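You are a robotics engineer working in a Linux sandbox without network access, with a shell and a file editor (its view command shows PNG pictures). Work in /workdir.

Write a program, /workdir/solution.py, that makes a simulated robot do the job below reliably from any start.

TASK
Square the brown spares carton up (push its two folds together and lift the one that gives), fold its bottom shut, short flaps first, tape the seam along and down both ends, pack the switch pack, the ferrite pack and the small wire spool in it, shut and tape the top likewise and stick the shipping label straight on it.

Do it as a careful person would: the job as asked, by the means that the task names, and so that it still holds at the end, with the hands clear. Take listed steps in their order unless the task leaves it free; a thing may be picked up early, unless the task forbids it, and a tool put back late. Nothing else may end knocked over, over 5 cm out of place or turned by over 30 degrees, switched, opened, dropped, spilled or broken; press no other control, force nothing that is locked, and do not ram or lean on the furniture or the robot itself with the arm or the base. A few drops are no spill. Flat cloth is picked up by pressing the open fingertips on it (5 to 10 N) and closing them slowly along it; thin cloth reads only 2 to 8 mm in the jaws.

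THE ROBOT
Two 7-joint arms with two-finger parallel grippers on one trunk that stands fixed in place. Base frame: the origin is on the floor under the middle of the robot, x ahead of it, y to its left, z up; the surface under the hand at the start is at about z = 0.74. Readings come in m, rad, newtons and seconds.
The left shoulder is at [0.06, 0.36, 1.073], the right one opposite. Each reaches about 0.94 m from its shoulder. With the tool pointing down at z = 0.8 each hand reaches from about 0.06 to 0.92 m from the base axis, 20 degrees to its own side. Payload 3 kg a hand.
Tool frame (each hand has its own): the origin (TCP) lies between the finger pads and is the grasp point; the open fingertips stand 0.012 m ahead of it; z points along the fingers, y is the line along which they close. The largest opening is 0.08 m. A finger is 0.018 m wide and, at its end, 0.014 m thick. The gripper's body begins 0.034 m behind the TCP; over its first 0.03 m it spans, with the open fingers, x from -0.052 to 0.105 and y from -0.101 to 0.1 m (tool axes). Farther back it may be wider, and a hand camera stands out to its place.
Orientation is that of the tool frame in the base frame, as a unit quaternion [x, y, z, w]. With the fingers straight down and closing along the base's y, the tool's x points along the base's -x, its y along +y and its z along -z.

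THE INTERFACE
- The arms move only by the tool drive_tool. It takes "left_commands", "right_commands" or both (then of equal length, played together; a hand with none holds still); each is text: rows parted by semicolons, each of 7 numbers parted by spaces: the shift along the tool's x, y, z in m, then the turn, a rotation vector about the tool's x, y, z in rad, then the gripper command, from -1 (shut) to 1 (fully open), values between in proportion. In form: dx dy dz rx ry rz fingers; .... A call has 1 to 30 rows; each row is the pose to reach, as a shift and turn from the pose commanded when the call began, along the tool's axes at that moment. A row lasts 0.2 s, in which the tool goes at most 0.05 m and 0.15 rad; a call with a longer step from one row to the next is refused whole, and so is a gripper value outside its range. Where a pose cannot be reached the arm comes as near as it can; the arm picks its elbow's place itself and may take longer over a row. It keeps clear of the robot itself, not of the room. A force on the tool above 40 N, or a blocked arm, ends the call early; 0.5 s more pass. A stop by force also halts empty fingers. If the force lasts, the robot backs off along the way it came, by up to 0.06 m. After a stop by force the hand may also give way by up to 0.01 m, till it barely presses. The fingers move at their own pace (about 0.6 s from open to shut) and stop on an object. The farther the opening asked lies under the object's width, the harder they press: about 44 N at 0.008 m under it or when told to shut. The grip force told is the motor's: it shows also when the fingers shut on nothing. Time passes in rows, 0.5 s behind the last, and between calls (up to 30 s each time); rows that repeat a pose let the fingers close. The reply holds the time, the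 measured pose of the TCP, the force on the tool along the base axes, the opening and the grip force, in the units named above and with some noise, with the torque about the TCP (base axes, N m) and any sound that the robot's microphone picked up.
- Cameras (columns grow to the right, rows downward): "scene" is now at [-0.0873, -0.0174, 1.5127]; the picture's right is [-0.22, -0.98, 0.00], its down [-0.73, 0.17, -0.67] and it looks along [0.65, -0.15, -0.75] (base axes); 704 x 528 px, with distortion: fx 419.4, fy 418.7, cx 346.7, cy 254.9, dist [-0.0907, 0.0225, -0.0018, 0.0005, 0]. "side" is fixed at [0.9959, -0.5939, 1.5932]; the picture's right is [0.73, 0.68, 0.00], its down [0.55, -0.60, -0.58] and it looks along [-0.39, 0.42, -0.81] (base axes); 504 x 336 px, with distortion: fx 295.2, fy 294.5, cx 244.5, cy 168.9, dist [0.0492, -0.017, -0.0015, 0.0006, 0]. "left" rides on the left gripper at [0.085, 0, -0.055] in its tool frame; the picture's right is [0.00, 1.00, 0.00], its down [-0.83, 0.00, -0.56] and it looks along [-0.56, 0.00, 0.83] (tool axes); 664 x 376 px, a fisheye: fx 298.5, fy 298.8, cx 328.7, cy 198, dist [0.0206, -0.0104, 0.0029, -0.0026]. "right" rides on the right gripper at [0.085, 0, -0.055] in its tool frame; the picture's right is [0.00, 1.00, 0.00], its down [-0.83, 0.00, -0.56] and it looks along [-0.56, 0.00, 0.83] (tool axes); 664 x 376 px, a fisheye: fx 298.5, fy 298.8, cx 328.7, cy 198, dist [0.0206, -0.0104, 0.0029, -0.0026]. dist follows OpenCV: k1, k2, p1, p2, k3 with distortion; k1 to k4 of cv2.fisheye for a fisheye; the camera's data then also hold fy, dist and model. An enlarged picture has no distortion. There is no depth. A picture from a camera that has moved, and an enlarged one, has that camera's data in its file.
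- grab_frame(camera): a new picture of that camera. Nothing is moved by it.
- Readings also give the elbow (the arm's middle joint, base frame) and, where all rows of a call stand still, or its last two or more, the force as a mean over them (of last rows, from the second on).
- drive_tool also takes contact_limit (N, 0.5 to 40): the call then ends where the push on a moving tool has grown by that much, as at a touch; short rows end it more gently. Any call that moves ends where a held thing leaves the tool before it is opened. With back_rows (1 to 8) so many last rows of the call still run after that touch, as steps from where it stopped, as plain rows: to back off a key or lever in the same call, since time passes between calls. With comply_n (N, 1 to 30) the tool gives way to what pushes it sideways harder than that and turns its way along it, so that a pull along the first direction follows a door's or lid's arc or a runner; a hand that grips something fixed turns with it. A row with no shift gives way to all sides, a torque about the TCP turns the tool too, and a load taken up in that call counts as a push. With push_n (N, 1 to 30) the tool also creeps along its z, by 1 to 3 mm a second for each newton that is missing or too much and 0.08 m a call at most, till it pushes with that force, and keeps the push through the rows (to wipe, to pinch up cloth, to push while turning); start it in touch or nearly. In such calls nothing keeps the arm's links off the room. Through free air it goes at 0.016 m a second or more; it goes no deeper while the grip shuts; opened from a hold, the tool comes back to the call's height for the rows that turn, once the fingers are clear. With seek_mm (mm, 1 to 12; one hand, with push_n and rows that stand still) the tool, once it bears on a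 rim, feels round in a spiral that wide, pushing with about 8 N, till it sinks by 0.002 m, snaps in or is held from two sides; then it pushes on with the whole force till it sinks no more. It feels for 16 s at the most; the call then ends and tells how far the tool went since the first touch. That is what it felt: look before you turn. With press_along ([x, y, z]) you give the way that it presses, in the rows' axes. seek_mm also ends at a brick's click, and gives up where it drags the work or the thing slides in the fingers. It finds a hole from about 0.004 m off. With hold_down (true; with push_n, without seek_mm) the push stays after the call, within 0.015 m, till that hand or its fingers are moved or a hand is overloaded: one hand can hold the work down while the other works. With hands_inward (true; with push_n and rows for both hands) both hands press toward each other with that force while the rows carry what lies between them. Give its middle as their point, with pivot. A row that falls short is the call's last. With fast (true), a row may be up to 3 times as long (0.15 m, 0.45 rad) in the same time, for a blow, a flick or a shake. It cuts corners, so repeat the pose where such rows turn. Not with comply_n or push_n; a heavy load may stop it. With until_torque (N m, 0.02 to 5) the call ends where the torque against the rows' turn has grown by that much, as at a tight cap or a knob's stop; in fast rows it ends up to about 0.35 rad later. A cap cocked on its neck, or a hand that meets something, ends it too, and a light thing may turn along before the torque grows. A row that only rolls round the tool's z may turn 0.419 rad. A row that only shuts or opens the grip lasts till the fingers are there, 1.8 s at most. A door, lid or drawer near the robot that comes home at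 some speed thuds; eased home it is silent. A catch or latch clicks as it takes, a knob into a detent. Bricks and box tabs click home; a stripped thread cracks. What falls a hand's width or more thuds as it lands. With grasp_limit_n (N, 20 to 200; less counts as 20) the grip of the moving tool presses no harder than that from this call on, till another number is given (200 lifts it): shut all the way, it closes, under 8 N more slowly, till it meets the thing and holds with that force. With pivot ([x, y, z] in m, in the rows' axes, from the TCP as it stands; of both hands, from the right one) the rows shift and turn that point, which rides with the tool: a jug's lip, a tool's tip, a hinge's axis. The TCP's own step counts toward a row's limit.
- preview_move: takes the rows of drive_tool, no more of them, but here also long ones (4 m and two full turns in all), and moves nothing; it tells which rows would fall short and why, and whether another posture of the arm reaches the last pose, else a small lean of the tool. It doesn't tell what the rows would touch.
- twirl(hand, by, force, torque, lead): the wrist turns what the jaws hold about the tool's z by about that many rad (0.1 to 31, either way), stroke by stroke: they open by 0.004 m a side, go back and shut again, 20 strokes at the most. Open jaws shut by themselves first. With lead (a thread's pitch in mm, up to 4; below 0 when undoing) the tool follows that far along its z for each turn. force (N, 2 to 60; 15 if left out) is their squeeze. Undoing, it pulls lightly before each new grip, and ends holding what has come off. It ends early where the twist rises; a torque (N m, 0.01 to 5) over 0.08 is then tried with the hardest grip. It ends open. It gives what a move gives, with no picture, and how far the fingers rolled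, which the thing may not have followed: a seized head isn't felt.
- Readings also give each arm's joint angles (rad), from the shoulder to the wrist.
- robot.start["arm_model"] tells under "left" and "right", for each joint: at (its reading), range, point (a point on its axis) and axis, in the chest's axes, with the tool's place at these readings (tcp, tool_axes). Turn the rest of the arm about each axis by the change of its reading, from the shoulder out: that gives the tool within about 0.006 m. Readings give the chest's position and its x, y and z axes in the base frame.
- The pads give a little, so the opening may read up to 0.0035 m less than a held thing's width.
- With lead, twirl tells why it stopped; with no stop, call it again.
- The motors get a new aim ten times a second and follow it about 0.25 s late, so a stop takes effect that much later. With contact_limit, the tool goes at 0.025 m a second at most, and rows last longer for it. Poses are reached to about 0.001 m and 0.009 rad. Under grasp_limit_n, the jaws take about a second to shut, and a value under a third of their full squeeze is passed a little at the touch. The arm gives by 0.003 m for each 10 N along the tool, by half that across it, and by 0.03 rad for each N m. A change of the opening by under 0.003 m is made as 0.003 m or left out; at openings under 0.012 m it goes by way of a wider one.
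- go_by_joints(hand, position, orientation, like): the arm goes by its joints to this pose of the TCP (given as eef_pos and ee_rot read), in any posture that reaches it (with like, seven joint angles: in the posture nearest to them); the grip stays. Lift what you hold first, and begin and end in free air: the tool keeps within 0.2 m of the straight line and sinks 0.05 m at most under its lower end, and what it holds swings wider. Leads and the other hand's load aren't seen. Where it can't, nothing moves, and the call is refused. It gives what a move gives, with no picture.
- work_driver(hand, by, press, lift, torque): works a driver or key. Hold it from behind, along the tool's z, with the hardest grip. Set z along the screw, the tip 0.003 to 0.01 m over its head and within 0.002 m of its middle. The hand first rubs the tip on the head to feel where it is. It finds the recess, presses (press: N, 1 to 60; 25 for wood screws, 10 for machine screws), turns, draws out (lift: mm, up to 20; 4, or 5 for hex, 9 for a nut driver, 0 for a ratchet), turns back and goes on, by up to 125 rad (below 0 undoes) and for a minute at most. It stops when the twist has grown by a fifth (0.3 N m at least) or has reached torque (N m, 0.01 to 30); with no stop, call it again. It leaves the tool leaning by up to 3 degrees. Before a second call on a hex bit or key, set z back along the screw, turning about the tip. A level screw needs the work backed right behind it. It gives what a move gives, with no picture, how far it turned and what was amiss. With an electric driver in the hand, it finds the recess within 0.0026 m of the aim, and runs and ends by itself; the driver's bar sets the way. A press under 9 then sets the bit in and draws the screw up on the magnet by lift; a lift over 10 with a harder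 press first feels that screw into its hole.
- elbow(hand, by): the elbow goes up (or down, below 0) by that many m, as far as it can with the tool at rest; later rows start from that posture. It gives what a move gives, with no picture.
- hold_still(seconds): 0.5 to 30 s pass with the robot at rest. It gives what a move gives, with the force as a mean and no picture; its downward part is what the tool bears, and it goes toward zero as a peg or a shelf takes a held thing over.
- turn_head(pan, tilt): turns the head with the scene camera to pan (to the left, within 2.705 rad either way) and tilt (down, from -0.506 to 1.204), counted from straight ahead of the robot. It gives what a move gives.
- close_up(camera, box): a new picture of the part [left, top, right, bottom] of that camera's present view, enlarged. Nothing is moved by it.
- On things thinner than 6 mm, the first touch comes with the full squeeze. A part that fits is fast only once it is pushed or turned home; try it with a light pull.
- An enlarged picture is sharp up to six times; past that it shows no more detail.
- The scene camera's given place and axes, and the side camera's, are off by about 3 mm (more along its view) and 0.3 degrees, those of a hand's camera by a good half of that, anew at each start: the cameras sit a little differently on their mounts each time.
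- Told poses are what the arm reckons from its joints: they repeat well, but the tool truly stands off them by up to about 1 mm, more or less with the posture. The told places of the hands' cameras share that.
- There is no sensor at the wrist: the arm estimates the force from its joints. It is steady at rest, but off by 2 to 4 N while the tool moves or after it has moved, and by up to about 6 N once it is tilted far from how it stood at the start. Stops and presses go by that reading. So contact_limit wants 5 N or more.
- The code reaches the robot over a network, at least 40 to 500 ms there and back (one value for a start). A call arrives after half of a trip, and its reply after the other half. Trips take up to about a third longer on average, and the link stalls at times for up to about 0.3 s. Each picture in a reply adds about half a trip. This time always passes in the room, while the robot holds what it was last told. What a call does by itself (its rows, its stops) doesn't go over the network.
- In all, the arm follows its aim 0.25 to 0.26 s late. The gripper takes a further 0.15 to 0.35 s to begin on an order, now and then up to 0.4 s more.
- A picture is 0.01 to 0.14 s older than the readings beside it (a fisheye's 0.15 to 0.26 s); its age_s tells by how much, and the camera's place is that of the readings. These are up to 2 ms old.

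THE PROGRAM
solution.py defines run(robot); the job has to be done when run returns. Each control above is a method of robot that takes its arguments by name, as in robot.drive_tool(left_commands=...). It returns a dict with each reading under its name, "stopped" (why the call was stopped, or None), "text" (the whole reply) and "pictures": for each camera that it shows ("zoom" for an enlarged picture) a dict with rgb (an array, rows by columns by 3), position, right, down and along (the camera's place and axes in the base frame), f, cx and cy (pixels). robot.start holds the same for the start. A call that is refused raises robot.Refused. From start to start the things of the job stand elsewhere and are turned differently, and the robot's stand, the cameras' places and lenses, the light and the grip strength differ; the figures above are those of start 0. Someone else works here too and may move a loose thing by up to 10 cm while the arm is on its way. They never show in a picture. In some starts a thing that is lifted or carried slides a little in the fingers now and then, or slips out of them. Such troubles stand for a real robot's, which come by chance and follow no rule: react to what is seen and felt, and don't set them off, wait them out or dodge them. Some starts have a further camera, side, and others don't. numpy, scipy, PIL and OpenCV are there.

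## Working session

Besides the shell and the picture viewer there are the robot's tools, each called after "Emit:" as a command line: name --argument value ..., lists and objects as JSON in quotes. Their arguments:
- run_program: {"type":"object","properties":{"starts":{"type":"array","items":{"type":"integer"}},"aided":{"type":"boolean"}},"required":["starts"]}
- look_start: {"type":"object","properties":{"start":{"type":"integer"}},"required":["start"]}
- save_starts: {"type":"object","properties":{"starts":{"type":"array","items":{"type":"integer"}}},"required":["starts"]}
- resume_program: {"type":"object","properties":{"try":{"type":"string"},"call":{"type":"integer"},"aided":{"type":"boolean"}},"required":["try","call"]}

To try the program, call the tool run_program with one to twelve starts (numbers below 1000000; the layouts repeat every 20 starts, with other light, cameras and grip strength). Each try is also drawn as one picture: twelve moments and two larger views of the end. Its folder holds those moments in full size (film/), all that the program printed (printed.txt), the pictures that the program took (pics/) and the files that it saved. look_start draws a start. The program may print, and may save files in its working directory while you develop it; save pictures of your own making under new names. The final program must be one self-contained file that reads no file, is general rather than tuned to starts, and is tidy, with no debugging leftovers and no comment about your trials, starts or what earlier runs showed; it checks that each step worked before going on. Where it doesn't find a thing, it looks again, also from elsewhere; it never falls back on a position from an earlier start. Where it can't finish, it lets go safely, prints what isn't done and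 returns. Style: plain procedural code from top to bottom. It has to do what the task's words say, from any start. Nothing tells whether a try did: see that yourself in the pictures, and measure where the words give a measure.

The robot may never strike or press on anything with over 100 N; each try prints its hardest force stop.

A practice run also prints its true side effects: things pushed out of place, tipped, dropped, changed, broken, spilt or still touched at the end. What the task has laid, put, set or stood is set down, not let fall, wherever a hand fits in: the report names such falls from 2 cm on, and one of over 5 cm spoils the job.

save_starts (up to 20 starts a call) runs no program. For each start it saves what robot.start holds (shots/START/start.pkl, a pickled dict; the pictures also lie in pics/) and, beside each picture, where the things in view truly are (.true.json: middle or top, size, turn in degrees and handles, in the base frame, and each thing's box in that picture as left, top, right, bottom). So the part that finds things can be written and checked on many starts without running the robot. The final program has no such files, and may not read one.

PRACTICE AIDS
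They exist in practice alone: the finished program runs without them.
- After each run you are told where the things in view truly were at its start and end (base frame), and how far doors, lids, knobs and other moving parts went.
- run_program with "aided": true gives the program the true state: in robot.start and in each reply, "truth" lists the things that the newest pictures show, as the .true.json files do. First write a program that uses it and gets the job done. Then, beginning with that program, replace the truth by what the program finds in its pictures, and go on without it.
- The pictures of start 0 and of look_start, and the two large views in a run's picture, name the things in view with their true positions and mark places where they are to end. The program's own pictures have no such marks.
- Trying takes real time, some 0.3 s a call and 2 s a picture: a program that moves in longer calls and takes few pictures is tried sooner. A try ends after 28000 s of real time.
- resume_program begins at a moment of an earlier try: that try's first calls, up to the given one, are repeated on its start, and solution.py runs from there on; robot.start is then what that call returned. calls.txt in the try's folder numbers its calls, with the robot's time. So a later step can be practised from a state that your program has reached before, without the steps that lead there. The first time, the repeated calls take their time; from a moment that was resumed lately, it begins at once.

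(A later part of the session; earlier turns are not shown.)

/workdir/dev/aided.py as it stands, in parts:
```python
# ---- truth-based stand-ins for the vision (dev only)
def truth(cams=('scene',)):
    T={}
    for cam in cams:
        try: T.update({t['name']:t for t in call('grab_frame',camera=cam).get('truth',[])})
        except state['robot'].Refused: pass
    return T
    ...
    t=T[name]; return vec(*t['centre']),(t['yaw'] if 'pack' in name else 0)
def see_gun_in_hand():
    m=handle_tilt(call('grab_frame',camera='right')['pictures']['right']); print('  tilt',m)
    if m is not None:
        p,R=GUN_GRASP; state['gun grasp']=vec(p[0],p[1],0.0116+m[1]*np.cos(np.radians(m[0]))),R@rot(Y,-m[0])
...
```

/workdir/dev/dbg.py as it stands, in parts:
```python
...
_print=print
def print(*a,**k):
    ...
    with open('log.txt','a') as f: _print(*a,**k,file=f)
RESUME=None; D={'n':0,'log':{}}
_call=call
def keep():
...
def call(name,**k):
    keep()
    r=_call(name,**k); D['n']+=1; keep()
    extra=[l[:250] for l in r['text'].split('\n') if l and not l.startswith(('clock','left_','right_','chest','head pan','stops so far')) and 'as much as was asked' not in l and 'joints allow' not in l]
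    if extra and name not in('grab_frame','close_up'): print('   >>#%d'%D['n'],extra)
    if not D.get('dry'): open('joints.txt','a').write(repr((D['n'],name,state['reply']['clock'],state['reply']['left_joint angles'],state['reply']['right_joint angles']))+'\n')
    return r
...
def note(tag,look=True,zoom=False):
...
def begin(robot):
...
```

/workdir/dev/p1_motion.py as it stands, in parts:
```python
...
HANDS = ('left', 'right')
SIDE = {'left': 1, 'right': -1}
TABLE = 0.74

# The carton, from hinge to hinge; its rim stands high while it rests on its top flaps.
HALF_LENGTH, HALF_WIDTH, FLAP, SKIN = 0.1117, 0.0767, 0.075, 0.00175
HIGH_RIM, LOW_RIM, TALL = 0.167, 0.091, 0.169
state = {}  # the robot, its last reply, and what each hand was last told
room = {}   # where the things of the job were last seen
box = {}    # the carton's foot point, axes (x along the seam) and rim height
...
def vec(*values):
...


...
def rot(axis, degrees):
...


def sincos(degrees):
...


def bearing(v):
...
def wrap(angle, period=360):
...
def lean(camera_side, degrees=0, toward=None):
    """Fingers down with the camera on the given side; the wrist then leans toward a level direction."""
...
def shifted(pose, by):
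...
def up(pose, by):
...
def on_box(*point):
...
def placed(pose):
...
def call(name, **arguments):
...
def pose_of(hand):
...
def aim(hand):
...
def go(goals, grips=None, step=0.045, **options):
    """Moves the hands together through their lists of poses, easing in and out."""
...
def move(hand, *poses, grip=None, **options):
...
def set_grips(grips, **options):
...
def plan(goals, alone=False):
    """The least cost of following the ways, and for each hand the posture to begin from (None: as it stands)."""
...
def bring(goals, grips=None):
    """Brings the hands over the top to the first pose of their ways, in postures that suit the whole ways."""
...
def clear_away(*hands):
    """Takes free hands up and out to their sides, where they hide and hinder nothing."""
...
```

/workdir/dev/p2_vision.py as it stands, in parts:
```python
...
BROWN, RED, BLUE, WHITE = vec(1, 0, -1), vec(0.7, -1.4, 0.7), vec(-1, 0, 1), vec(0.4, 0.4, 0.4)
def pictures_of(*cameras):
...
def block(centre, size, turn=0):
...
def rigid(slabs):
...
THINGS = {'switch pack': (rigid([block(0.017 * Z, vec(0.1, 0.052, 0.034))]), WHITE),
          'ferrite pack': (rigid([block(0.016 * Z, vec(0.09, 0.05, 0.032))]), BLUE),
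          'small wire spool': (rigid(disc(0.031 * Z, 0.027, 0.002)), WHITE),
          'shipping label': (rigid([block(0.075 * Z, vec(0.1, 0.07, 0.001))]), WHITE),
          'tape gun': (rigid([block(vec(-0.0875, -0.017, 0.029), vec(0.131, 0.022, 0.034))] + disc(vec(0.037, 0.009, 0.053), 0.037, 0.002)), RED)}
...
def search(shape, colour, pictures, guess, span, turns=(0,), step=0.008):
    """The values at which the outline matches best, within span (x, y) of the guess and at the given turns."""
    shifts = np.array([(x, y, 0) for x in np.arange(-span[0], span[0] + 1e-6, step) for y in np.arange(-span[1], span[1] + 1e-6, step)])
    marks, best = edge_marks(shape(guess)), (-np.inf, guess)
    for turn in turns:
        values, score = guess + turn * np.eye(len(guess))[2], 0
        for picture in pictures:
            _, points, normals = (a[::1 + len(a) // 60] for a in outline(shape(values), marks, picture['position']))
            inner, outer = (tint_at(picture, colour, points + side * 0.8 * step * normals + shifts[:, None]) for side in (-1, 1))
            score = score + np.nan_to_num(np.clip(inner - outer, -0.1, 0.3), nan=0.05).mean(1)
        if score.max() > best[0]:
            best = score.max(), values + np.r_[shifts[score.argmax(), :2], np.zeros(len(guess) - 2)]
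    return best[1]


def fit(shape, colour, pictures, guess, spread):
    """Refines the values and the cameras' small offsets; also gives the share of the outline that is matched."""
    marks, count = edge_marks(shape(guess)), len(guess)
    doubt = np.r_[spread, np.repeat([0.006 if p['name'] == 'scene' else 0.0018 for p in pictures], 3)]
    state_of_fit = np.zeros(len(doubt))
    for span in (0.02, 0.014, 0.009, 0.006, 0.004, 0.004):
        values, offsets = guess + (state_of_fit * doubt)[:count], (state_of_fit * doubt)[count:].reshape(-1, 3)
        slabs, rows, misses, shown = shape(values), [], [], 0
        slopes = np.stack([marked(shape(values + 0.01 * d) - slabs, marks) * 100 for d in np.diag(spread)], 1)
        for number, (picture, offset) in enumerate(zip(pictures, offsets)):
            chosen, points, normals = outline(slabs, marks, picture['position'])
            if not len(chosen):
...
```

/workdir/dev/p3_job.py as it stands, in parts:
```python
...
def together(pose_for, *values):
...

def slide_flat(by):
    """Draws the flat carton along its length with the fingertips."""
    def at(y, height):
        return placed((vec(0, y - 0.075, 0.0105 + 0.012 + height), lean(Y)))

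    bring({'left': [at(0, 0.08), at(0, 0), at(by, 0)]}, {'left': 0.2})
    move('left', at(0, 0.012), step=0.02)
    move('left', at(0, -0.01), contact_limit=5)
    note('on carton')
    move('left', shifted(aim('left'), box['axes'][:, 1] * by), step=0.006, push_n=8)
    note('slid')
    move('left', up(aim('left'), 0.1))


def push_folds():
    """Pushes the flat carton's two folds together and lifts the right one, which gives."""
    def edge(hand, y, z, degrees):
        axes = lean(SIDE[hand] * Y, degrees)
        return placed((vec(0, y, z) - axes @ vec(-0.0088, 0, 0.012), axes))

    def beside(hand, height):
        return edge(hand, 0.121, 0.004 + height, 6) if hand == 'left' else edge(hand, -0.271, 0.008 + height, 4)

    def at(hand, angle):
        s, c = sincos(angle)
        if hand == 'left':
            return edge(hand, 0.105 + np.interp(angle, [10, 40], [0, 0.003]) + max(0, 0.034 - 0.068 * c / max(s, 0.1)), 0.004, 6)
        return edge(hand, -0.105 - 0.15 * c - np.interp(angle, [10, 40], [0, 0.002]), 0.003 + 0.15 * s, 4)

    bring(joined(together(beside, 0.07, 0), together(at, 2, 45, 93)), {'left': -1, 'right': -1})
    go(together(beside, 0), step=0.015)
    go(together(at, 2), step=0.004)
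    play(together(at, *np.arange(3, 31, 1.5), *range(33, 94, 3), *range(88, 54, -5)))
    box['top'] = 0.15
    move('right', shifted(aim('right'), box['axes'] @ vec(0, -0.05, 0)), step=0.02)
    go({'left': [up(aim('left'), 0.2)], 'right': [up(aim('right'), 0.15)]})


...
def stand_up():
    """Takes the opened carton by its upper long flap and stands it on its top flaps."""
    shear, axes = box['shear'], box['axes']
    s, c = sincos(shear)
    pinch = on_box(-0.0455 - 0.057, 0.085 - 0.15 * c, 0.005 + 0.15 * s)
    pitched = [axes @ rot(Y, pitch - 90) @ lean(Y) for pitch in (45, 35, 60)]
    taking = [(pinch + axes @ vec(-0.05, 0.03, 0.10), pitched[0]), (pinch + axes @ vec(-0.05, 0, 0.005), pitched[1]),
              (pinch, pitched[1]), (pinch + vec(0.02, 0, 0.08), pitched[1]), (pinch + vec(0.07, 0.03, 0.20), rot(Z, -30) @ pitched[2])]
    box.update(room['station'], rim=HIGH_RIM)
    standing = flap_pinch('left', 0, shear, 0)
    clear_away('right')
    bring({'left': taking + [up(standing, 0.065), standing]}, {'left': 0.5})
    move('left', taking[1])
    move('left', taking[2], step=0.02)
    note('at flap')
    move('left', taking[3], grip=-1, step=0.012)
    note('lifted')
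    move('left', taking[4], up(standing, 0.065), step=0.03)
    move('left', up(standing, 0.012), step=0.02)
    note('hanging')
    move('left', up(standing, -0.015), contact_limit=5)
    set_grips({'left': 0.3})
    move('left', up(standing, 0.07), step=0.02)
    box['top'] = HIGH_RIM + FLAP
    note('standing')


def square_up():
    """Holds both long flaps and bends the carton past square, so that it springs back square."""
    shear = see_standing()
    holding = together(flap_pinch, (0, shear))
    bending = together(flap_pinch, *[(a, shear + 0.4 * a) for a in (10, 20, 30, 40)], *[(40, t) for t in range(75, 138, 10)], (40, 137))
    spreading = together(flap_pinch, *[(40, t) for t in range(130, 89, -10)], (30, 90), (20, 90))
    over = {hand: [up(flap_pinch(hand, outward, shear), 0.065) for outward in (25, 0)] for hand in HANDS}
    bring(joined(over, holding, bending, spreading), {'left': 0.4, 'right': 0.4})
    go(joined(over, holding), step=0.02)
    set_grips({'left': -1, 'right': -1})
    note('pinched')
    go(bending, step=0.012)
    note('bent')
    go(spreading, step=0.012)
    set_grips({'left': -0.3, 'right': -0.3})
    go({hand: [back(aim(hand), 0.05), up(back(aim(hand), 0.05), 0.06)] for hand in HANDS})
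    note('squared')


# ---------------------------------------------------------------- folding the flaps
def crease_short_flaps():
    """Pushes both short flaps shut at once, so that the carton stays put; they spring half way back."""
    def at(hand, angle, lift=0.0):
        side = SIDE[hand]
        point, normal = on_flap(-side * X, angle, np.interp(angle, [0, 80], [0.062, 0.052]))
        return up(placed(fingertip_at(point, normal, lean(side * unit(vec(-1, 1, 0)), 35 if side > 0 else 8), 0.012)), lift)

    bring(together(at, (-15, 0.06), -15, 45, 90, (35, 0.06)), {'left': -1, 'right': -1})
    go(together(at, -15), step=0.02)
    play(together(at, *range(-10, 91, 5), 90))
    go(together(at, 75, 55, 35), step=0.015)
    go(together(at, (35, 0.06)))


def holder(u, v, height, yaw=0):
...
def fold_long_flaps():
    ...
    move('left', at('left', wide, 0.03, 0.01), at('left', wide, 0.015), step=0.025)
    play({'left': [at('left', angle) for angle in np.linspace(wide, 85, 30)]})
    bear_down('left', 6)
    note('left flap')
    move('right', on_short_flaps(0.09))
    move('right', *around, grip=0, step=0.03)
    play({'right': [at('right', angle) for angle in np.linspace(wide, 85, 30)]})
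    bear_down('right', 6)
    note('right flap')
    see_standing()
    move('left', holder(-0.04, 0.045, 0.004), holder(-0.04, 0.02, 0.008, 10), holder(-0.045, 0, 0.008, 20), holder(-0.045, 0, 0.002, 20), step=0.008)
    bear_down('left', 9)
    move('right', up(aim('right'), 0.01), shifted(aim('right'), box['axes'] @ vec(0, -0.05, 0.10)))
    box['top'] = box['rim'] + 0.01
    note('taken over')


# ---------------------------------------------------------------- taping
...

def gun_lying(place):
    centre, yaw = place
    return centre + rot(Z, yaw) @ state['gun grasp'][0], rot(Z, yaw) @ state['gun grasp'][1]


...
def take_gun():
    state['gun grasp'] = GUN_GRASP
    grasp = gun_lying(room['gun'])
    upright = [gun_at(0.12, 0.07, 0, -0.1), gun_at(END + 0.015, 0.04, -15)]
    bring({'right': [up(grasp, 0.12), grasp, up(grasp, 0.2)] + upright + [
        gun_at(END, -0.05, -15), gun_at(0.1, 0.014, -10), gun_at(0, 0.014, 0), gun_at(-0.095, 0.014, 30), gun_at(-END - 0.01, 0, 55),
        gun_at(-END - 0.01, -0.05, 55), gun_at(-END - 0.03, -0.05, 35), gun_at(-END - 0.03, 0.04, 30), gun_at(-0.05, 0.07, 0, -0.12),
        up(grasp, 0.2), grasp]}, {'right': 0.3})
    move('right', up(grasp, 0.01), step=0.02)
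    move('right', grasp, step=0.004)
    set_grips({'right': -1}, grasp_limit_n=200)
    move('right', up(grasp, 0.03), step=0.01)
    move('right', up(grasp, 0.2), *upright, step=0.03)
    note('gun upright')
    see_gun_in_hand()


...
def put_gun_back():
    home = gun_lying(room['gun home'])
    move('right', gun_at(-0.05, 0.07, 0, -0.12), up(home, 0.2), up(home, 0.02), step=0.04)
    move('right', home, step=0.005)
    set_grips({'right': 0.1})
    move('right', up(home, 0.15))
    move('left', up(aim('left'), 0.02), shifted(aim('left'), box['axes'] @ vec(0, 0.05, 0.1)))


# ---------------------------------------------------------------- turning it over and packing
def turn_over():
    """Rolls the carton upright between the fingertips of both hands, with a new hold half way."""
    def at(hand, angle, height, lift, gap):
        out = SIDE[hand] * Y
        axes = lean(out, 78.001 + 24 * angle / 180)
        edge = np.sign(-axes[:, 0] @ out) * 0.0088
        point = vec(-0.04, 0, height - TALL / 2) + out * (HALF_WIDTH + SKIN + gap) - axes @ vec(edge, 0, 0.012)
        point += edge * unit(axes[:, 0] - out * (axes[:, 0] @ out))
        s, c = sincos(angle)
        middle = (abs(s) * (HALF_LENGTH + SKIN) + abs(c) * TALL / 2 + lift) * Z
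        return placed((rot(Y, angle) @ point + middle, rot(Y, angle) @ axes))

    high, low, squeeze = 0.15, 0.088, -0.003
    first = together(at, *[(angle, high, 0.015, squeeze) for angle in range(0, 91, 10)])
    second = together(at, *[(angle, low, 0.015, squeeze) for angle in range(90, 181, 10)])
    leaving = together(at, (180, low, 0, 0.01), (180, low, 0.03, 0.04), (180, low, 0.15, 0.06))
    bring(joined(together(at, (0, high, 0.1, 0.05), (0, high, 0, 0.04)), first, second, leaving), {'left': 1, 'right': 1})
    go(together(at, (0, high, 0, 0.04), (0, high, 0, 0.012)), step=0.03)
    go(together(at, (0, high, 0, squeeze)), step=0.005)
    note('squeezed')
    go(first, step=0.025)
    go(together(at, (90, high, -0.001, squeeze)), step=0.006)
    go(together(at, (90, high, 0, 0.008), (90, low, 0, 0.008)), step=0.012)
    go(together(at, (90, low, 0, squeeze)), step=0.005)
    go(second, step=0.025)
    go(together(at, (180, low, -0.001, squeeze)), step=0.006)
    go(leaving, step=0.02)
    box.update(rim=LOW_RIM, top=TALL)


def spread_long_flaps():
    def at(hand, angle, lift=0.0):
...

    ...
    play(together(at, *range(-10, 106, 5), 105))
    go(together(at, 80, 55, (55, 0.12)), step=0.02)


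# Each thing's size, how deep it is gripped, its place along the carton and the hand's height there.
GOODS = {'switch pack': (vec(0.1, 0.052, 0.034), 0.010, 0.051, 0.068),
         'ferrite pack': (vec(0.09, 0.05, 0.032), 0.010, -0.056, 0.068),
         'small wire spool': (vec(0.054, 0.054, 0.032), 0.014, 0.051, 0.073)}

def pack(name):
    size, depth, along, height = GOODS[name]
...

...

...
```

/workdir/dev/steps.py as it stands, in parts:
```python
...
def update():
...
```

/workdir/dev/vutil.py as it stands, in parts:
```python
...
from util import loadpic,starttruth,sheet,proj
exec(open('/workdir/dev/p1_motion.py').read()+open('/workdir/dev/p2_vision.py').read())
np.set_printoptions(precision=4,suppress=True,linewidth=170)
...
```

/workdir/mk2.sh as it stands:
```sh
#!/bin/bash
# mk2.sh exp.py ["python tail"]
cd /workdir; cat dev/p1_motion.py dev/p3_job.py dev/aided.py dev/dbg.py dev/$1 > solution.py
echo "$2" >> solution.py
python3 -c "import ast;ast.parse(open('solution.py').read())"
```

```bash
cd /workdir/dev; python3 - <<'E'
s=open('p2_vision.py').read()
s=s.replace("""'shipping label': (rigid([block(0.075 * Z, vec(0.1, 0.07, 0.001))]), WHITE),""","""'shipping label': (rigid([block(0.075 * Z, vec(0.1, 0.07, 0.001))]), WHITE / 2.5),""")
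s=s.replace("score = score + np.nan_to_num(np.clip(inner - outer, -0.1, 0.3), nan=0.05).mean(1)","score = score + np.nan_to_num(np.interp(inner - outer, [-0.1, 0.3, 1.3, 1.7], [-0.1, 0.3, 0.3, 0.1]), nan=0.05).mean(1)")
s=s.replace("[0.006 if p['name']","[0.008 if p['name']")
s+='''

def look_for(shape, colour, guess, spread, cameras, span=0.0, turns=(0,), least=0.5):
    """The thing's values, from a fit at the guess or else from a search around it; None where it is not seen."""
    pictures = pictures_of(*cameras)
    values, match = fit(shape, colour, pictures, guess, spread)
    if span and match < 0.8:
        found = search(shape, colour, pictures, guess, (span, span), turns, max(0.008, span / 25))
        values, match = max((values, match), fit(shape, colour, pictures, found, spread), key=lambda result: result[1])
    trace(shape, pictures, guess, values, match)
    return values if match > least else None


def face(point, aside=0.0):
    ahead = point - vec(-0.1, 0, 1.5)
    call('turn_head', pan=float(np.arctan2(ahead[1], ahead[0]) + aside), tilt=float(np.arctan2(-ahead[2], np.hypot(*ahead[:2]))))


def find(name, shape, colour, guess, span, turns):
    """Looks for a thing on the table from the head, then with the hands out of the way, then from a hand."""
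    spread = np.r_[0.02, 0.02, 10, [0.01] * (len(guess) - 3)]
    hand = 'left' if guess[1] > -0.15 else 'right'
    for cameras in (['scene'], ['scene'], [hand]):
        if cameras == [hand]:
            bring({hand: [(vec(min(guess[0], 0.6) - 0.1, guess[1], 1.15), lean(-X))]})
        values = look_for(shape, colour, guess, spread, cameras, span, turns, 0.6)
        if values is not None:
            return values
        clear_away(*HANDS)
        face(vec(*guess[:2], TABLE))
    raise RuntimeError('the %s was not found' % name)


def box_values():
    return vec(*box['foot'][:2], bearing(box['axes'][:, 0]), box['shear'], *box['flaps'])


def put_box(values):
    box.update(foot=vec(*values[:2], TABLE), axes=rot(Z, values[2]), shear=values[3])


def see_lying(shear, doubt):
    """Looks down on the flat or opened carton from over both folds."""
    box['top'] = 0.02 + 0.15 * sincos(shear)[0]
    bring({hand: [placed((vec(0, -0.075 + 0.17 * SIDE[hand], 0.26), lean(SIDE[hand] * Y)))] for hand in HANDS}, {'left': 1, 'right': 1})
    guess = np.r_[box_values()[:3], shear]
    values = look_for(lying_carton, BROWN, guess, vec(0.02, 0.02, 5, doubt), HANDS + ('scene',), 0.14, range(-30, 31, 6))
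    if values is None:
        raise RuntimeError('the carton was not seen lying')
    put_box(values)


def see_standing(hands=HANDS, doubt=(3, 10, 10, 10, 10), **expected):
    """Looks down on the standing carton from its sides and from the head."""
    box.update(expected)
    bring({hand: [placed((vec(0, 0.12 * SIDE[hand], box['rim'] + 0.19), lean(SIDE[hand] * Y)))] for hand in hands}, dict.fromkeys(hands, 1))
    values = look_for(standing_carton, BROWN, box_values(), vec(0.02, 0.02, 5, *doubt), hands + ('scene',), 0.14, range(-30, 31, 10))
    if values is None:
        raise RuntimeError('the carton was not seen standing')
    put_box(values)
    box['flaps'] = values[4:]


def see_near(name, hand):
    """Where the thing lies, seen from the hand over it."""
    values = look_for(*THINGS[name], room[name], vec(0.02, 0.02, 10), [hand], 0.06, range(-20, 21, 10))
    if values is None:
        raise RuntimeError('the %s is not where it was' % name)
    shift, room[name] = np.linalg.norm((values - room[name])[:2]), values
    return shift
'''
open('p2_vision.py','w').write(s)

s=open('p3_job.py').read()
a=s.index('def slide_flat'); b=s.index('def push_folds')
s=s[:a]+'''def survey():
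    """Finds the carton and the tape gun, and picks a place for the work within the carton's own patch of table."""
    box.update(foot=vec(0.57, -0.15, TABLE), axes=np.eye(3), top=0.02, flaps=[0] * 4)
    room['back'] = 0.75
    clear_away(*HANDS)
    put_box(find('carton', lying_carton, BROWN, vec(0.57, -0.15, 0, 2), 0.32, range(-36, 37, 6)))
    x, y = box['foot'][:2]
    near = np.clip(0.54, x - 0.06, x + 0.035)
    turn = np.interp(near, [0.485, 0.53, 0.57, 0.61], [24, 21, 12, 3])
    room.update(back=x + 0.275, start=vec(x, y), station=dict(foot=vec(near, max(y - 0.07, -0.27), TABLE), axes=rot(Z, turn)))
    room['tape gun'] = find('tape gun', *THINGS['tape gun'], vec(x + 0.04, y - 0.38, 0), 0.22, range(-48, 49, 8))


def slide(hand, top, axes, opening, by):
    """Draws a thing over the table with the fingertips on its top."""
    pose = top + 0.012 * Z, axes
    bring({hand: [up(pose, 0.08), pose, shifted(pose, by)]}, {hand: opening})
    move(hand, up(pose, 0.012), step=0.02)
    move(hand, up(pose, -0.01), contact_limit=5)
    move(hand, shifted(aim(hand), by), step=0.006, push_n=8)
    move(hand, up(aim(hand), 0.1))


def open_up():
    """Opens the flat carton, first drawing it off the tape gun's roll where a hand would not fit between them."""
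    see_lying(2, 0.01)
    roll = vec(*room['tape gun'][:2], TABLE) + rot(Z, room['tape gun'][2]) @ vec(0.037, 0.009, 0)
    gap = -0.314 - (roll - box['foot']) @ box['axes'][:, 1]
    if gap < 0.045:
        hand = 'left' if box['foot'][1] > -0.08 else 'right'
        clear_away(OTHER[hand])
        slide(hand, on_box(0, -0.075, 0.0105), box['axes'] @ lean(SIDE[hand] * Y), 0.2, box['axes'][:, 1] * (0.052 - gap))
        see_lying(2, 0.01)
    push_folds()
    see_lying(39, 10)


'''+s[b:]
s=s.replace("""    box['top'] = HIGH_RIM + FLAP
    note('standing')
""","""    box.update(top=HIGH_RIM + FLAP, flaps=[0] * 4)
    note('standing')
""")
s=s.replace("""    shear = see_standing()
    holding""","""    see_standing(doubt=(10, 5, 5, 5, 5))
    shear = box['shear']
    holding""")
s=s.replace("""    note('squared')
""","""    note('squared')
    see_standing(doubt=(8, 5, 5, 10, 10), shear=90, flaps=[0, 0, -20, -20])
""")
s=s.replace("""    go(together(at, (35, 0.06)))
""","""    go(together(at, (35, 0.06)))
    see_standing(flaps=[48, 48, *box['flaps'][2:]])
""")
s=s.replace("""    note('right flap')
    see_standing()
""","""    note('right flap')
""")
s=s.replace("""    note('taken over')
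""","""    note('taken over')
    see_standing(('right',), (3, 2, 2, 4, 4), flaps=[88] * 4)
""")
s=s.replace("""def gun_lying(place):
    centre, yaw = place
    return centre + rot(Z, yaw) @ state['gun grasp'][0], rot(Z, yaw) @ state['gun grasp'][1]
""","""def gun_lying():
    x, y, turn = room['tape gun']
    return vec(x, y, TABLE + 0.029) + rot(Z, turn) @ state['gun grasp'][0], rot(Z, turn) @ state['gun grasp'][1]
""")
s=s.replace("grasp = gun_lying(room['gun'])","grasp = gun_lying()").replace("home = gun_lying(room['gun home'])","home = gun_lying()")
s=s.replace("""    move('right', up(grasp, 0.01), step=0.02)
    move('right', grasp, step=0.004)
""","""    see_near('tape gun', 'right')
    move('right', up(gun_lying(), 0.06))
    see_near('tape gun', 'right')
    grasp = gun_lying()
    move('right', up(grasp, 0.05), up(grasp, 0.01), step=0.02)
    move('right', grasp, step=0.004)
""")
s=s.replace("""    move('left', up(aim('left'), 0.02), shifted(aim('left'), box['axes'] @ vec(0, 0.05, 0.1)))
""","""    move('left', up(aim('left'), 0.02), shifted(aim('left'), box['axes'] @ vec(0, 0.05, 0.1)))
    see_standing(doubt=(3, 2, 2, 4, 4), flaps=[90] * 4)
""")
s=s.replace("""    box.update(rim=LOW_RIM, top=TALL)
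""","""    see_standing(rim=LOW_RIM, top=TALL, shear=180 - box['shear'], flaps=[0] * 4)
""")
s=s.replace("""    go(together(at, 80, 55, (55, 0.12)), step=0.02)
""","""    go(together(at, 80, 55, (55, 0.12)), step=0.02)
    see_standing(flaps=[*box['flaps'][:2], -54, -54])
""")
a=s.index('def pack(name)')
s=s[:a]+'''def grasp_of(name, turn, leaning):
    (x, y, own), (size, depth) = room[name], GOODS[name][:2]
    return vec(x, y, TABLE + size[2] - depth + 0.012), lean(rot(Z, own + turn) @ X, leaning)


def pack(name):
    size, _, along, height = GOODS[name]
    x, y = room['start']
    room['shipping label'] = find('shipping label', *THINGS['shipping label'], vec(x + 0.1, y + 0.33, 0), 0.2, range(-45, 46, 15))
    room[name] = find(name, *THINGS[name], vec(x, y + 0.26, 0), 0.22, range(0, 180, 15) if 'pack' in name else (0,))
    label, facing = vec(*room['shipping label'][:2], TABLE), rot(Z, room['shipping label'][2])
    if 'spool' in name:
        room[name][2] = room['shipping label'][2]

    def inside(leaning):
        return placed((vec(along, 0, height + leaning / 3000), lean(-np.sign(along) * X, leaning)))

    def way(turn, leaning):
        grasp = grasp_of(name, turn, leaning)
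        return [up(grasp, 0.12), grasp, up(grasp, 0.19), up(inside(leaning), 0.22 - height), inside(leaning)]

    options = itertools.product(HANDS, (0, 180), (0, 15) if along > 0 else (0,))
    hand, turn, leaning = min(options, key=lambda o: plan({o[0]: way(*o[1:])}, alone=True)[0] + 0.3 * (o[0] == 'right') + o[2] / 50)
    clear_away(OTHER[hand])
    point, axes = grasp_of(name, turn, 0)
    palm = (point + np.outer(np.linspace(-0.1, 0.1, 21), axes[:, 1]) - label) @ facing
    over = max(palm[abs(palm[:, 1]) < 0.09, 0], default=-1) + 0.08
    opening = (size[1] + 0.016) / 0.04 - 1
    bring({hand: way(turn, leaning)}, {hand: opening})
    see_near(name, hand)
    if 0 < over and palm[:, 0].min() < 0.1:
        slide(hand, vec(*room[name][:2], TABLE + size[2]), grasp_of(name, turn, 0)[1], -0.6, -facing[:, 0] * (over + 0.01))
        room[name][:2] -= facing[:2, 0] * (over + 0.01)
        move(hand, up(grasp_of(name, turn, leaning), 0.12), grip=opening)
        see_near(name, hand)
    move(hand, up(grasp_of(name, turn, leaning), 0.05))
    see_near(name, hand)
    poses = way(turn, leaning)
    move(hand, up(poses[1], 0.04), poses[1], step=0.015)
    set_grips({hand: -1}, grasp_limit_n=20)
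    note('gripped')
    move(hand, up(poses[1], 0.02), step=0.01)
    move(hand, *poses[2:4])
    move(hand, up(poses[4], 0.015), step=0.03)
    move(hand, poses[4], step=0.005)
    note('inside')
    set_grips({hand: opening})
    move(hand, poses[3])
    see_standing()
'''
open('p3_job.py','w').write(s)
s=open('p1_motion.py').read()
s=s.replace("SIDE = {'left': 1, 'right': -1}\n","SIDE = {'left': 1, 'right': -1}\nOTHER = {'left': 'right', 'right': 'left'}\n")
open('p1_motion.py','w').write(s)

s=open('aided.py').read()
a=s.index('def truth('); b=s.index('def see_gun_in_hand')
open('aided.py','w').write(s[:a]+s[b:])
s=open('dbg.py').read()
s=s.replace("    r=_call(name,**k); D['n']+=1; keep()\n","    r=_call(name,**k); D['n']+=1; keep()\n    if name!='grab_frame': D['T']={}\n    D['T'].update({t['name']:t for t in r.get('truth',[])})\n")
s=s.replace("D={'n':0,'log':{}}","D={'n':0,'log':{},'T':{}}")
s+='''
def true_values(shape):
    T=D['T']; C='brown spares carton'
    try:
        if shape is lying_carton: c=T[C]; return vec(*c['centre'][:2],c['yaw']+90,T[C+' left wall']['now'])
        if shape is standing_carton:
            w=T.get(C+' left wall') or T[C+' right wall']; sh=w['now']; c=T[C]; e='bottom' if box['rim']>0.1 else 'top'
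            yaw=bearing(box['axes'][:,0]); yaw+=wrap(c['yaw']-yaw,180); s,k=sincos(sh if e=='bottom' else 180-sh)
            o=vec(*c['centre'])+rot(Z,yaw)@vec(0.075*k,0.075*s+SKIN,0)
            return vec(*o[:2],yaw,sh if e=='bottom' else 180-sh,*[T.get('%s %s %s flap'%(C,w,e),{}).get('now',np.nan) for w in (('left','right') if e=='bottom' else ('right','left'))+('back','front')])
        n=[n for n in THINGS if THINGS[n][0] is shape][0]; t=T['red '+n if 'gun' in n else n]
        return vec(*t['centre'][:2],t['yaw']+90*('label' in n))
    except KeyError: return None
def trace(shape,pictures,guess,values,match):
    n=([n for n in THINGS if THINGS[n][0] is shape] or [shape.__name__])[0]; t=true_values(shape); s=''
    if t is not None:
        e=values-t; e[:2]*=1000; e[2]=0 if 'spool' in n else wrap(e[2],180); s='ERR '+' '.join('%.1f'%v for v in e)
    print('  see#%d %s %s q%.2f'%(D['n'],n,''.join(p['name'][0] for p in pictures),match),'(%.3f %.3f)'%tuple(values[:2]),' '.join('%.0f'%v for v in values[2:]),s)
    D.setdefault('looks',[]).append(dict(n=D['n'],name=n,cams=[p['name'] for p in pictures],pos=[p['position'] for p in pictures],guess=guess,values=values,match=match,truth=t,rim=box.get('rim'),T=D['T']))
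    pickle.dump(D['looks'],open('looks.pkl','wb'))
'''
open('dbg.py','w').write(s)
E
cat > r1.py <<'E'


def S(f,*a):
    def g():
        print('== %s #%d'%(f.__name__,D['n'])); f(*a)
    return g
shut=[S(crease_short_flaps),S(fold_long_flaps),S(take_gun),S(lay_tape),S(put_gun_back)]
STEPS=[S(survey),S(open_up),S(stand_up),S(square_up),S(spread_long_flaps)]+shut+[S(turn_over),S(spread_long_flaps)]+[S(pack,n) for n in GOODS]+shut
FIRST,LAST=0,99
def run(robot):
    begin(robot)
    try:
        for i,f in list(enumerate(STEPS))[FIRST:LAST]: print(i,end=' '); f()
        note('end')
    except Exception as e:
        import traceback; print(traceback.format_exc()[-700:]); _print('FAILED at step',i,repr(e)[:200]); note('fail')
E
sed -i 's#dev/p1_motion.py dev/p3_job.py#dev/p1_motion.py dev/p2_vision.py dev/p3_job.py#' ../mk2.sh; ../mk2.sh r1.py; python3 -m pyflakes ../solution.py 2>&1 | head
```

```text
python3.13: No module named pyflakes
```

Emit:
run_program --starts '[21,32]' --aided true

```text
start 21: the program ran to its end; ended at 72 s after 33 calls; force stops 0; side effects: none; picture: runs/059_start21/film.png
truly, at the start (base frame, m): brown spares carton middle [0.511, -0.291, 0.742], turned -93.0 degrees; switch pack middle [0.402, -0.052, 0.757], turned 120.0 degrees; brown spares carton inside top [0.472, -0.289, 0.818], turned -93.0 degrees; ferrite pack middle [0.552, -0.056, 0.756], turned 134.0 degrees; small wire spool middle [0.427, 0.105, 0.756], turned 120.0 degrees; shipping label middle [0.596, 0.088, 0.815], turned -87.0 degrees; brown spares carton front bottom flap middle [0.427, -0.286, 0.742], turned to 0.0 degrees (shut 90.0, open 0.0); brown spares carton back bottom flap middle [0.419, -0.436, 0.751], turned to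 0.0 degrees (shut 90.0, open 0.0); brown spares carton back wall middle [0.503, -0.441, 0.751], turned to 178.0 degrees (shut 90.0, open 0.0); brown spares carton left bottom flap middle [0.433, -0.252, 0.748], turned to 0.0 degrees (shut 90.0, open 0.0); brown spares carton left wall middle [0.513, -0.256, 0.748], turned to 2.0 degrees (shut 90.0, open 0.0); brown spares carton right bottom flap middle [0.421, -0.471, 0.744], turned to -0.0 degrees (shut 90.0, open 0.0); brown spares carton front top flap middle [0.595, -0.296, 0.742], turned to 0.0 degrees (shut 90.0, open 0.0); brown spares carton back top flap middle [0.586, -0.445, 0.751], turned to 0.0 degrees (shut 90.0, open 0.0); brown spares carton left top flap middle [0.593, -0.26, 0.748], turned to 0.0 degrees (shut 90.0, open 0.0); label feeder middle [0.628, 0.09, 0.777], turned -87.0 degrees
truly, at the end (base frame, m): brown spares carton middle [0.515, -0.244, 0.742], turned -93.0 degrees; switch pack middle [0.402, -0.052, 0.757], turned 120.0 degrees; brown spares carton inside top [0.476, -0.242, 0.818], turned -93.0 degrees; ferrite pack middle [0.555, -0.05, 0.756], turned 135.0 degrees; small wire spool middle [0.427, 0.105, 0.756], turned 120.0 degrees; shipping label middle [0.596, 0.088, 0.815], turned -87.0 degrees; brown spares carton left wall middle [0.517, -0.209, 0.748], turned to 2.0 degrees (shut 90.0, open 0.0); brown spares carton right wall middle [0.506, -0.429, 0.744], turned to 2.0 degrees (shut 90.0, open 0.0); brown spares carton back wall middle [0.508, -0.394, 0.751], turned to 178.0 degrees (shut 90.0, open 0.0); brown spares carton left bottom flap middle [0.437, -0.205, 0.748], turned to 0.0 degrees (shut 90.0, open 0.0); brown spares carton left top flap middle [0.597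, -0.213, 0.748], turned to 0.0 degrees (shut 90.0, open 0.0); red tape gun middle [0.536, -0.622, 0.769], turned 6.0 degrees; brown spares carton right bottom flap middle [0.427, -0.425, 0.744], turned to -0.0 degrees (shut 90.0, open 0.0); brown spares carton back bottom flap middle [0.424, -0.39, 0.751], turned to 0.0 degrees (shut 90.0, open 0.0); brown spares carton back top flap middle [0.592, -0.398, 0.751], turned to 0.0 degrees (shut 90.0, open 0.0); brown spares carton front bottom flap middle [0.432, -0.24, 0.742], turned to 0.0 degrees (shut 90.0, open 0.0)
truly, parts that move: brown spares carton front bottom flap turns from 90 (shut) to 0 (open) degrees: 0 at the start, 0 to 0 on the way, 0 at the end; brown spares carton back bottom flap turns from 90 (shut) to 0 (open) degrees: 0 at the start, 0 to 0 on the way, 0 at the end; brown spares carton back wall turns from 90 (shut) to 0 (open) degrees: 178 at the start, 178 to 178 on the way, 178 at the end; brown spares carton left bottom flap turns from 90 (shut) to 0 (open) degrees: 0 at the start, 0 to 0 on the way, 0 at the end; brown spares carton left wall turns from 90 (shut) to 0 (open) degrees: 2 at the start, 2 to 2 on the way, 2 at the end; brown spares carton right bottom flap turns from 90 (shut) to 0 (open) degrees: -0 at the start, -0 to -0 on the way, -0 at the end; brown spares carton front top flap turns from 90 (shut) to 0 (open) degrees: 0 at the start, 0 to 0 on the way, 0 at the end; brown spares carton back top flap turns from 90 (shut) to 0 (open) degrees: 0 at the start, 0 to 0 on the way, 0 at the end
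FAILED at step 1 RuntimeError('the carton was not seen lying')

start 32: the program ran to its end; ended at 211 s after 106 calls; force stops 0; side effects: spares carton back bottom is still touched; spares carton front bottom is still touched; spares gun is still touched; picture: runs/059_start32/film.png
truly, at the start (base frame, m): brown spares carton middle [0.669, -0.155, 0.742], turned -84.0 degrees; switch pack middle [0.562, 0.087, 0.757], turned 10.0 degrees; brown spares carton inside top [0.629, -0.159, 0.818], turned -84.0 degrees; ferrite pack middle [0.691, 0.113, 0.756], turned 161.0 degrees; small wire spool middle [0.618, 0.224, 0.756], turned 91.0 degrees; shipping label middle [0.771, 0.24, 0.815], turned -97.0 degrees; brown spares carton front bottom flap middle [0.585, -0.163, 0.742], turned to 0.0 degrees (shut 90.0, open 0.0); brown spares carton back bottom flap middle [0.6, -0.312, 0.751], turned to 0.0 degrees (shut 90.0, open 0.0); brown spares carton left bottom flap middle [0.586, -0.128, 0.748], turned to 0.0 degrees (shut 90.0, open 0.0); brown spares carton back wall middle [0.684, -0.304, 0.751], turned to 178.0 degrees (shut 90.0, open 0.0); brown spares carton left wall middle [0.665, -0.12, 0.748], turned to 2.0 degrees (shut 90.0, open 0.0); brown spares carton left top flap middle [0.745, -0.112, 0.748], turned to 0.0 degrees (shut 90.0, open 0.0); brown spares carton front top flap middle [0.752, -0.147, 0.742], turned to 0.0 degrees (shut 90.0, open 0.0); brown spares carton back top flap middle [0.767, -0.296, 0.751], turned to 0.0 degrees (shut 90.0, open 0.0); label feeder middle [0.804, 0.236, 0.777], turned -97.0 degrees; red tape gun middle [0.693, -0.533, 0.769], turned 16.0 degrees
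truly, at the end (base frame, m): brown spares carton middle [0.63, -0.309, 0.861], turned 14.0 degrees; switch pack middle [0.562, 0.087, 0.757], turned 10.0 degrees; brown spares carton inside top [0.612, -0.235, 0.901], turned 14.0 degrees; ferrite pack middle [0.691, 0.113, 0.756], turned 161.0 degrees; small wire spool middle [0.618, 0.224, 0.756], turned 91.0 degrees; shipping label middle [0.771, 0.24, 0.815], turned -97.0 degrees; brown spares carton left bottom flap middle [0.544, -0.254, 0.903], turned to 89.7 degrees (shut 90.0, open 0.0); brown spares carton back bottom flap middle [0.609, -0.196, 0.907], turned to 90.0 degrees (shut 90.0, open 0.0); brown spares carton front bottom flap middle [0.621, -0.272, 0.909], turned to 87.7 degrees (shut 90.0, open 0.0); red tape gun middle [0.759, -0.435, 1.037], turned -8.0 degrees; brown spares carton left wall middle [0.506, -0.261, 0.861], turned to 87.4 degrees (shut 90.0, open 0.0); brown spares carton back wall middle [0.599, -0.159, 0.861], turned to 92.6 degrees (shut 90.0, open 0.0); brown spares carton right bottom flap middle [0.686, -0.215, 0.903], turned to 89.7 degrees (shut 90.0, open 0.0); brown spares carton left top flap middle [0.505, -0.261, 0.782], turned to -1.3 degrees (shut 90.0, open 0.0); brown spares carton right wall middle [0.723, -0.207, 0.861], turned to 87.4 degrees (shut 90.0, open 0.0); brown spares carton back top flap middle [0.599, -0.158, 0.778], turned to -0.6 degrees (shut 90.0, open 0.0)
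truly, parts that move: brown spares carton front bottom flap turns from 90 (shut) to 0 (open) degrees: 0 at the start, -103.7 to 88.7 on the way, 87.7 at the end; brown spares carton back bottom flap turns from 90 (shut) to 0 (open) degrees: 0 at the start, -103.8 to 90 on the way, 90 at the end; brown spares carton left bottom flap turns from 90 (shut) to 0 (open) degrees: 0 at the start, 0 to 90.8 on the way, 89.7 at the end; brown spares carton back wall turns from 90 (shut) to 0 (open) degrees: 178 at the start, 45 to 178 on the way, 92.6 at the end; brown spares carton left wall turns from 90 (shut) to 0 (open) degrees: 2 at the start, 2 to 135 on the way, 87.4 at the end; brown spares carton left top flap turns from 90 (shut) to 0 (open) degrees: 0 at the start, -1.4 to 0 on the way, -1.3 at the end; brown spares carton front top flap turns from 90 (shut) to 0 (open) degrees: 0 at the start, -2.7 to 2.6 on the way, 1 at the end; brown spares carton back top flap turns from 90 (shut) to 0 (open) degrees: 0 at the start, -0.7 to 4.6 on the way, -0.6 at the end
FAILED at step 7 RuntimeError('a move ended early (out of reach)')
```

```bash
cd /workdir; for d in runs/059*; do echo $d; cut -c1-230 $d/log.txt; done
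```

```text
runs/059_start21
0 == survey #0
  see#5 lying_carton s q0.96 (0.505 -0.288) -4 2 
  see#6 tape gun s q0.71 (0.529 -0.615) 5 ERR -6.7 6.6 -1.4
1 == open_up #6
  plan see_lying 0.02 {'l': None, 'r': None}
  see#10 lying_carton lrs q0.86 (0.512 -0.294) -3 2 ERR 1.2 -3.1 -0.2 0.0
  plan slide 0.01 {'r': None}
  plan see_lying 0.02 {'l': None, 'r': None}
  see#21 lying_carton lrs q0.87 (0.516 -0.239) -3 2 ERR 1.3 -2.8 -0.0 0.0
  plan push_folds 0.01 {'l': None, 'r': None}
  plan see_lying 0.02 {'l': None, 'r': None}
  see#32 lying_carton lrs q0.39 (0.483 -0.246) -2 35 ERR -32.4 -1.5 0.9 33.5
Traceback (most recent call last):
  File "solution.py", line 1114, in run
    for i,f in list(enumerate(STEPS))[FIRST:LAST]: print(i,end=' '); f()
                                                                     ~^^
  File "solution.py", line 1106, in g
    print('== %s #%d'%(f.__name__,D['n'])); f(*a)
                                            ~^^^^
  File "solution.py", line 651, in open_up
    see_lying(39, 10)
    ~~~~~~~~~^^^^^^^^
  File "solution.py", line 566, in see_lying
    raise RuntimeError('the carton was not seen lying')
RuntimeError: the carton was not seen lying

#33 fail t=69 L [ 0.5203 -0.1438  1.0003] [0.8 0.7 1.6] w0.0800 R [ 0.5036 -0.4841  1.0005] [-0.9 -0.5  0.2] w0.0800 ([0.515, -0.244, 0.742], -93.0, 0) bb=0 bt=0 bw=178 ft=0 lb=0 lt=0 lw=2 rb=-0 rw=2
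runs/059_start32
0 == survey #0
  see#5 lying_carton s q0.96 (0.669 -0.151) 6 2 
  see#6 tape gun s q0.75 (0.697 -0.530) 14 
1 == open_up #6
  plan see_lying 0.01 {'l': None, 'r': None}
  see#10 lying_carton lrs q0.91 (0.669 -0.154) 6 2 ERR 0.4 0.6 -0.5 0.0
  plan push_folds 0.01 {'l': None, 'r': None}
  plan see_lying 0.01 {'l': None, 'r': None}
  see#21 lying_carton lrs q0.89 (0.670 -0.159) 6 35 ERR 1.2 -0.2 -0.4 0.7
2 == stand_up #21
  plan stand_up 0.06 {'l': None}
#27 at flap t=50 L [ 0.5721 -0.208   0.8299] [-1.2  0.2 -1.7] w0.0601 R [ 0.3999 -0.6     1.1499] [ 0.4 -1.   0.3] w0.0801 None bb=0 bt=0 bw=146 fb=0 ft=0 lb=0 lt=0 lw=34 rb=-0 rt=-0 rw=34
#29 lifted t=52 L [ 0.5917 -0.2074  0.9102] [-2.7 -0.6 -2.2] w0.0033 R [ 0.3999 -0.6     1.1499] [ 0.3 -0.7  0. ] w0.0801 None bb=-4 bt=-0 bw=158 fb=0 ft=3 lb=0 lt=-1 lw=22 rb=-0 rt=1 rw=22
#32 hanging t=60 L [ 0.5853 -0.1788  0.9769] [-1.2 -0.5 -1.4] w0.0033 R [ 0.3999 -0.6     1.1499] [ 0.5 -1.2 -1.3] w0.0801 ([0.566, -0.287, 0.867], 3.0, 89) bb=-1 bt=-0 bw=136 fb=0 ft=1 lb=0 lt=-1 lw=44 rb=-0 rw=44
#36 standing t=65 L [ 0.5844 -0.1792  1.0345] [-1.5 -0.5 -2. ] w0.0517 R [ 0.3999 -0.5999  1.1499] [ 0.7 -1.1 -1.3] w0.0801 ([0.563, -0.284, 0.861], 3.0, 90) bb=-0 bt=-0 bw=139 fb=0 ft=1 lb=0 lt=-1 lw=41 rb=-0 rw=41
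3 == square_up #36
  plan see_standing 0.02 {'l': None, 'r': None}
  see#40 standing_carton lrs q0.83 (0.616 -0.229) 3 42 1 1 -0 -1 ERR -0.8 0.7 -0.1 0.2 1.5 0.6 -0.1 -0.6
  plan square_up 0.54 {'l': array([ 2.34,  1.08, -2.52,  2.67,  1.17,  1.22, -0.51]), 'r': array([-1.78,  0.92,  2.11,  2.18, -0.25,  1.57, -2.67])}
#47 pinched t=94 L [ 0.5856 -0.1794  0.9648] [-0.9  1.7  0.8] w0.0033 R [ 0.646  -0.2789  0.9653] [ 1.8 -1.   0.6] w0.0033 ([0.563, -0.284, 0.861], 3.0, 90) bb=0 bt=-0 bw=139 fb=0 ft=1 lb=0 lt=-1 lw=41 rb=-0 rw=41
#49 bent t=99 L [ 0.473  -0.1452  0.9519] [ 9.6 -3.3  1.7] w0.0033 R [ 0.7583 -0.3096  0.9517] [-9.1  0.4  1.4] w0.0033 ([0.673, -0.278, 0.861], 4.0, 90) bb=-40 bt=1 bw=45 fb=-40 lb=0 lt=-1 lw=135 rb=-0 rt=1 rw=135
#53 squared t=106 L [ 0.5001 -0.1232  1.0621] [-0.2 -0.5 -1.4] w0.0284 R [ 0.7189 -0.3368  1.0673] [ 0.6 -0.6 -1.4] w0.0284 ([0.621, -0.306, 0.861], 3.0, 90) bb=-20 bt=1 bw=90 fb=-20 ft=0 lb=0 lt=-1 lw=90 rb=-0 rw=90
  plan see_standing 0.06 {'l': None, 'r': None}
  see#57 standing_carton lrs q0.87 (0.616 -0.230) 3 91 1 0 -20 -20 ERR -0.5 -0.3 -0.1 0.3 1.0 0.4 -0.1 -0.0
4 == spread_long_flaps #57
  plan spread_long_flaps 0.06 {'l': None, 'r': None}
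  plan see_standing 0.06 {'l': None, 'r': None}
  see#65 standing_carton lrs q0.80 (0.616 -0.231) 3 89 1 0 -53 -53 ERR -0.1 -0.4 -0.6 0.6 0.8 0.2 -0.8 -0.4
5 == crease_short_flaps #65
  plan crease_short_flaps 0.12 {'l': None, 'r': None}
  plan see_standing 0.07 {'l': None, 'r': None}
  see#74 standing_carton lrs q0.86 (0.621 -0.232) 4 87 46 47 -54 -53 ERR -0.2 -0.9 -0.5 0.3 -0.0 2.3 -0.9 -0.1
6 == fold_long_flaps #74
  plan fold_long_flaps 0.14 {'l': None, 'r': None}
#78 short flaps held t=153 L [ 0.5682 -0.0335  1.0267] [-1.9  1.7 -0.4] w0.0796 R [ 0.6588 -0.2712  0.9094] [-0.4 -2.2 15.3] w0.0601 ([0.622, -0.308, 0.861], 4.0, 90) bb=-53 bt=1 bw=93 fb=-53 ft=-0 lb=85 lw=87 rb=85 rt=1 rw=87
#82 left flap t=165 L [ 0.5778 -0.1895  0.9299] [-0.5 -2.1  5.8] w0.0796 R [ 0.659  -0.2705  0.9063] [ 0.2 -1.3  6.8] w0.0603 ([0.622, -0.304, 0.861], 4.0, 90) bb=82 bt=4 bw=92 fb=-57 ft=-3 lb=89 lw=88 rb=89 rt=1 rw=88
#87 right flap t=178 L [ 0.5783 -0.189   0.9294] [ 0.2 -0.6  5.8] w0.0796 R [ 0.6635 -0.2632  0.9297] [1.2 0.3 5.7] w0.0400 ([0.623, -0.303, 0.861], 4.0, 90) bb=82 bt=4 bw=92 fb=81 ft=1 lb=89 lw=88 rb=89 rt=1 rw=88
#91 taken over t=185 L [ 0.5752 -0.2307  0.9242] [-0.3  1.5  8.8] w0.0794 R [ 0.6662 -0.3151  1.0224] [ 0.5 -1.9 -0.8] w0.0400 ([0.63, -0.309, 0.861], 14.0, 90) bb=90 bt=-0 bw=93 fb=88 ft=1 lb=90 lt=-1 lw=87 rb=90 rw=87
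  plan see_standing 0.03 {'r': None}
  see#94 standing_carton rs q0.70 (0.615 -0.233) 14 87 88 88 89 88 ERR 0.7 0.8 0.0 -0.0 -1.8 -1.7 -1.2 0.2
7 == take_gun #94
  plan take_gun 100.93 {'r': array([-1.91,  0.83,  2.35,  2.3 , -0.55,  1.51,  0.43])}
  see#98 tape gun r q0.93 (0.694 -0.533) 16 ERR 0.6 -0.2 -0.1
  see#100 tape gun r q0.80 (0.696 -0.533) 16 ERR 3.0 0.4 -0.1
   >>#105 ['right hand out of reach, approached as far as the arm can: row 13 (row 13: the arm is stretched; short by 0.004 m and 0.035 rad)']
                       ~^^^^
  File "solution.py", line 843, in take_gun
    move('right', up(grasp, 0.2), *upright, step=0.03)
    ~~~~^^^^^^^^^^^^^^^^^^^^^^^^^^^^^^^^^^^^^^^^^^^^^^
  File "solution.py", line 165, in move
    return go({hand: list(poses)}, None if grip is None else {hand: grip}, **options)
  File "solution.py", line 160, in go
    return play({hand: [mix(way[i], way[i + 1], (mark - ends[i]) / steps[i]) for i, mark in zip(leg, marks)]
                 for hand, way in ways.items()}, grips, **options)
  File "solution.py", line 135, in play
    raise RuntimeError('a move ended early (%s)' % (reply['stopped'] or 'out of reach'))
RuntimeError: a move ended early (out of reach)

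#106 fail t=210 L [ 0.5751 -0.2309  0.9242] [-3.4  2.4  8.6] w0.0794 R [ 0.7116 -0.4395  1.0476] [ 2.6  0.3 -5.5] w0.0220 ([0.63, -0.309, 0.861], 14.0, 90) bb=90 bt=-1 bw=93 fb=88 lb=90 lt=-1 lw=87 rb=90 rw=87
```

```bash
cd /workdir/dev; cat > x1.py <<'E'
def run(robot):
    begin(robot)
    def edge(hand, y, z, degrees):
        axes = lean(SIDE[hand] * Y, degrees)
        return placed((vec(0, y, z) - axes @ vec(-0.0088, 0, 0.012), axes))
    def rel(tag):
        note(tag); s=''
        for h in HANDS:
            p,R=pose_of(h); s+=' %s %s'%(h,(p+R@vec(-0.0088,0,0.012)-box['foot'])@box['axes'])
        print('      edges',s)
    rel('start')
    for zr,sq in ((0.0082,0.005),(0.0095,0.005),(0.007,0.005),(0.0082,0.009)):
        go({'left':[edge('left',0.121,0.004,6)],'right':[edge('right',-0.271,zr,4)]},step=0.01)
        go({'left':[edge('left',0.11-sq,0.004,6)],'right':[edge('right',-0.26+sq,zr,4)]},step=0.004); rel('squeezed %.4f'%zr)
        for a in (6,12):
            s,c=sincos(a); go({'right':[edge('right',-0.11+sq-0.15*c,zr-0.0052+0.15*s,4)]},step=0.004); rel('  lift %d'%a)
        move('right',edge('right',-0.271,0.03,4),step=0.01)
    pictures_of('right')
E
../mk2.sh x1.py "RESUME=('059_start21',23)"; sed -n 20,30p ../runs/059_start21/calls.txt
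```

```text
20 41.9 s grab_frame
21 42.4 s grab_frame
22 47.1 s drive_tool
23 49.3 s drive_tool
24 51.4 s drive_tool
25 58.2 s drive_tool
26 62.4 s drive_tool
27 64.3 s drive_tool
28 66.5 s drive_tool
29 68.6 s drive_tool
30 68.9 s grab_frame
```

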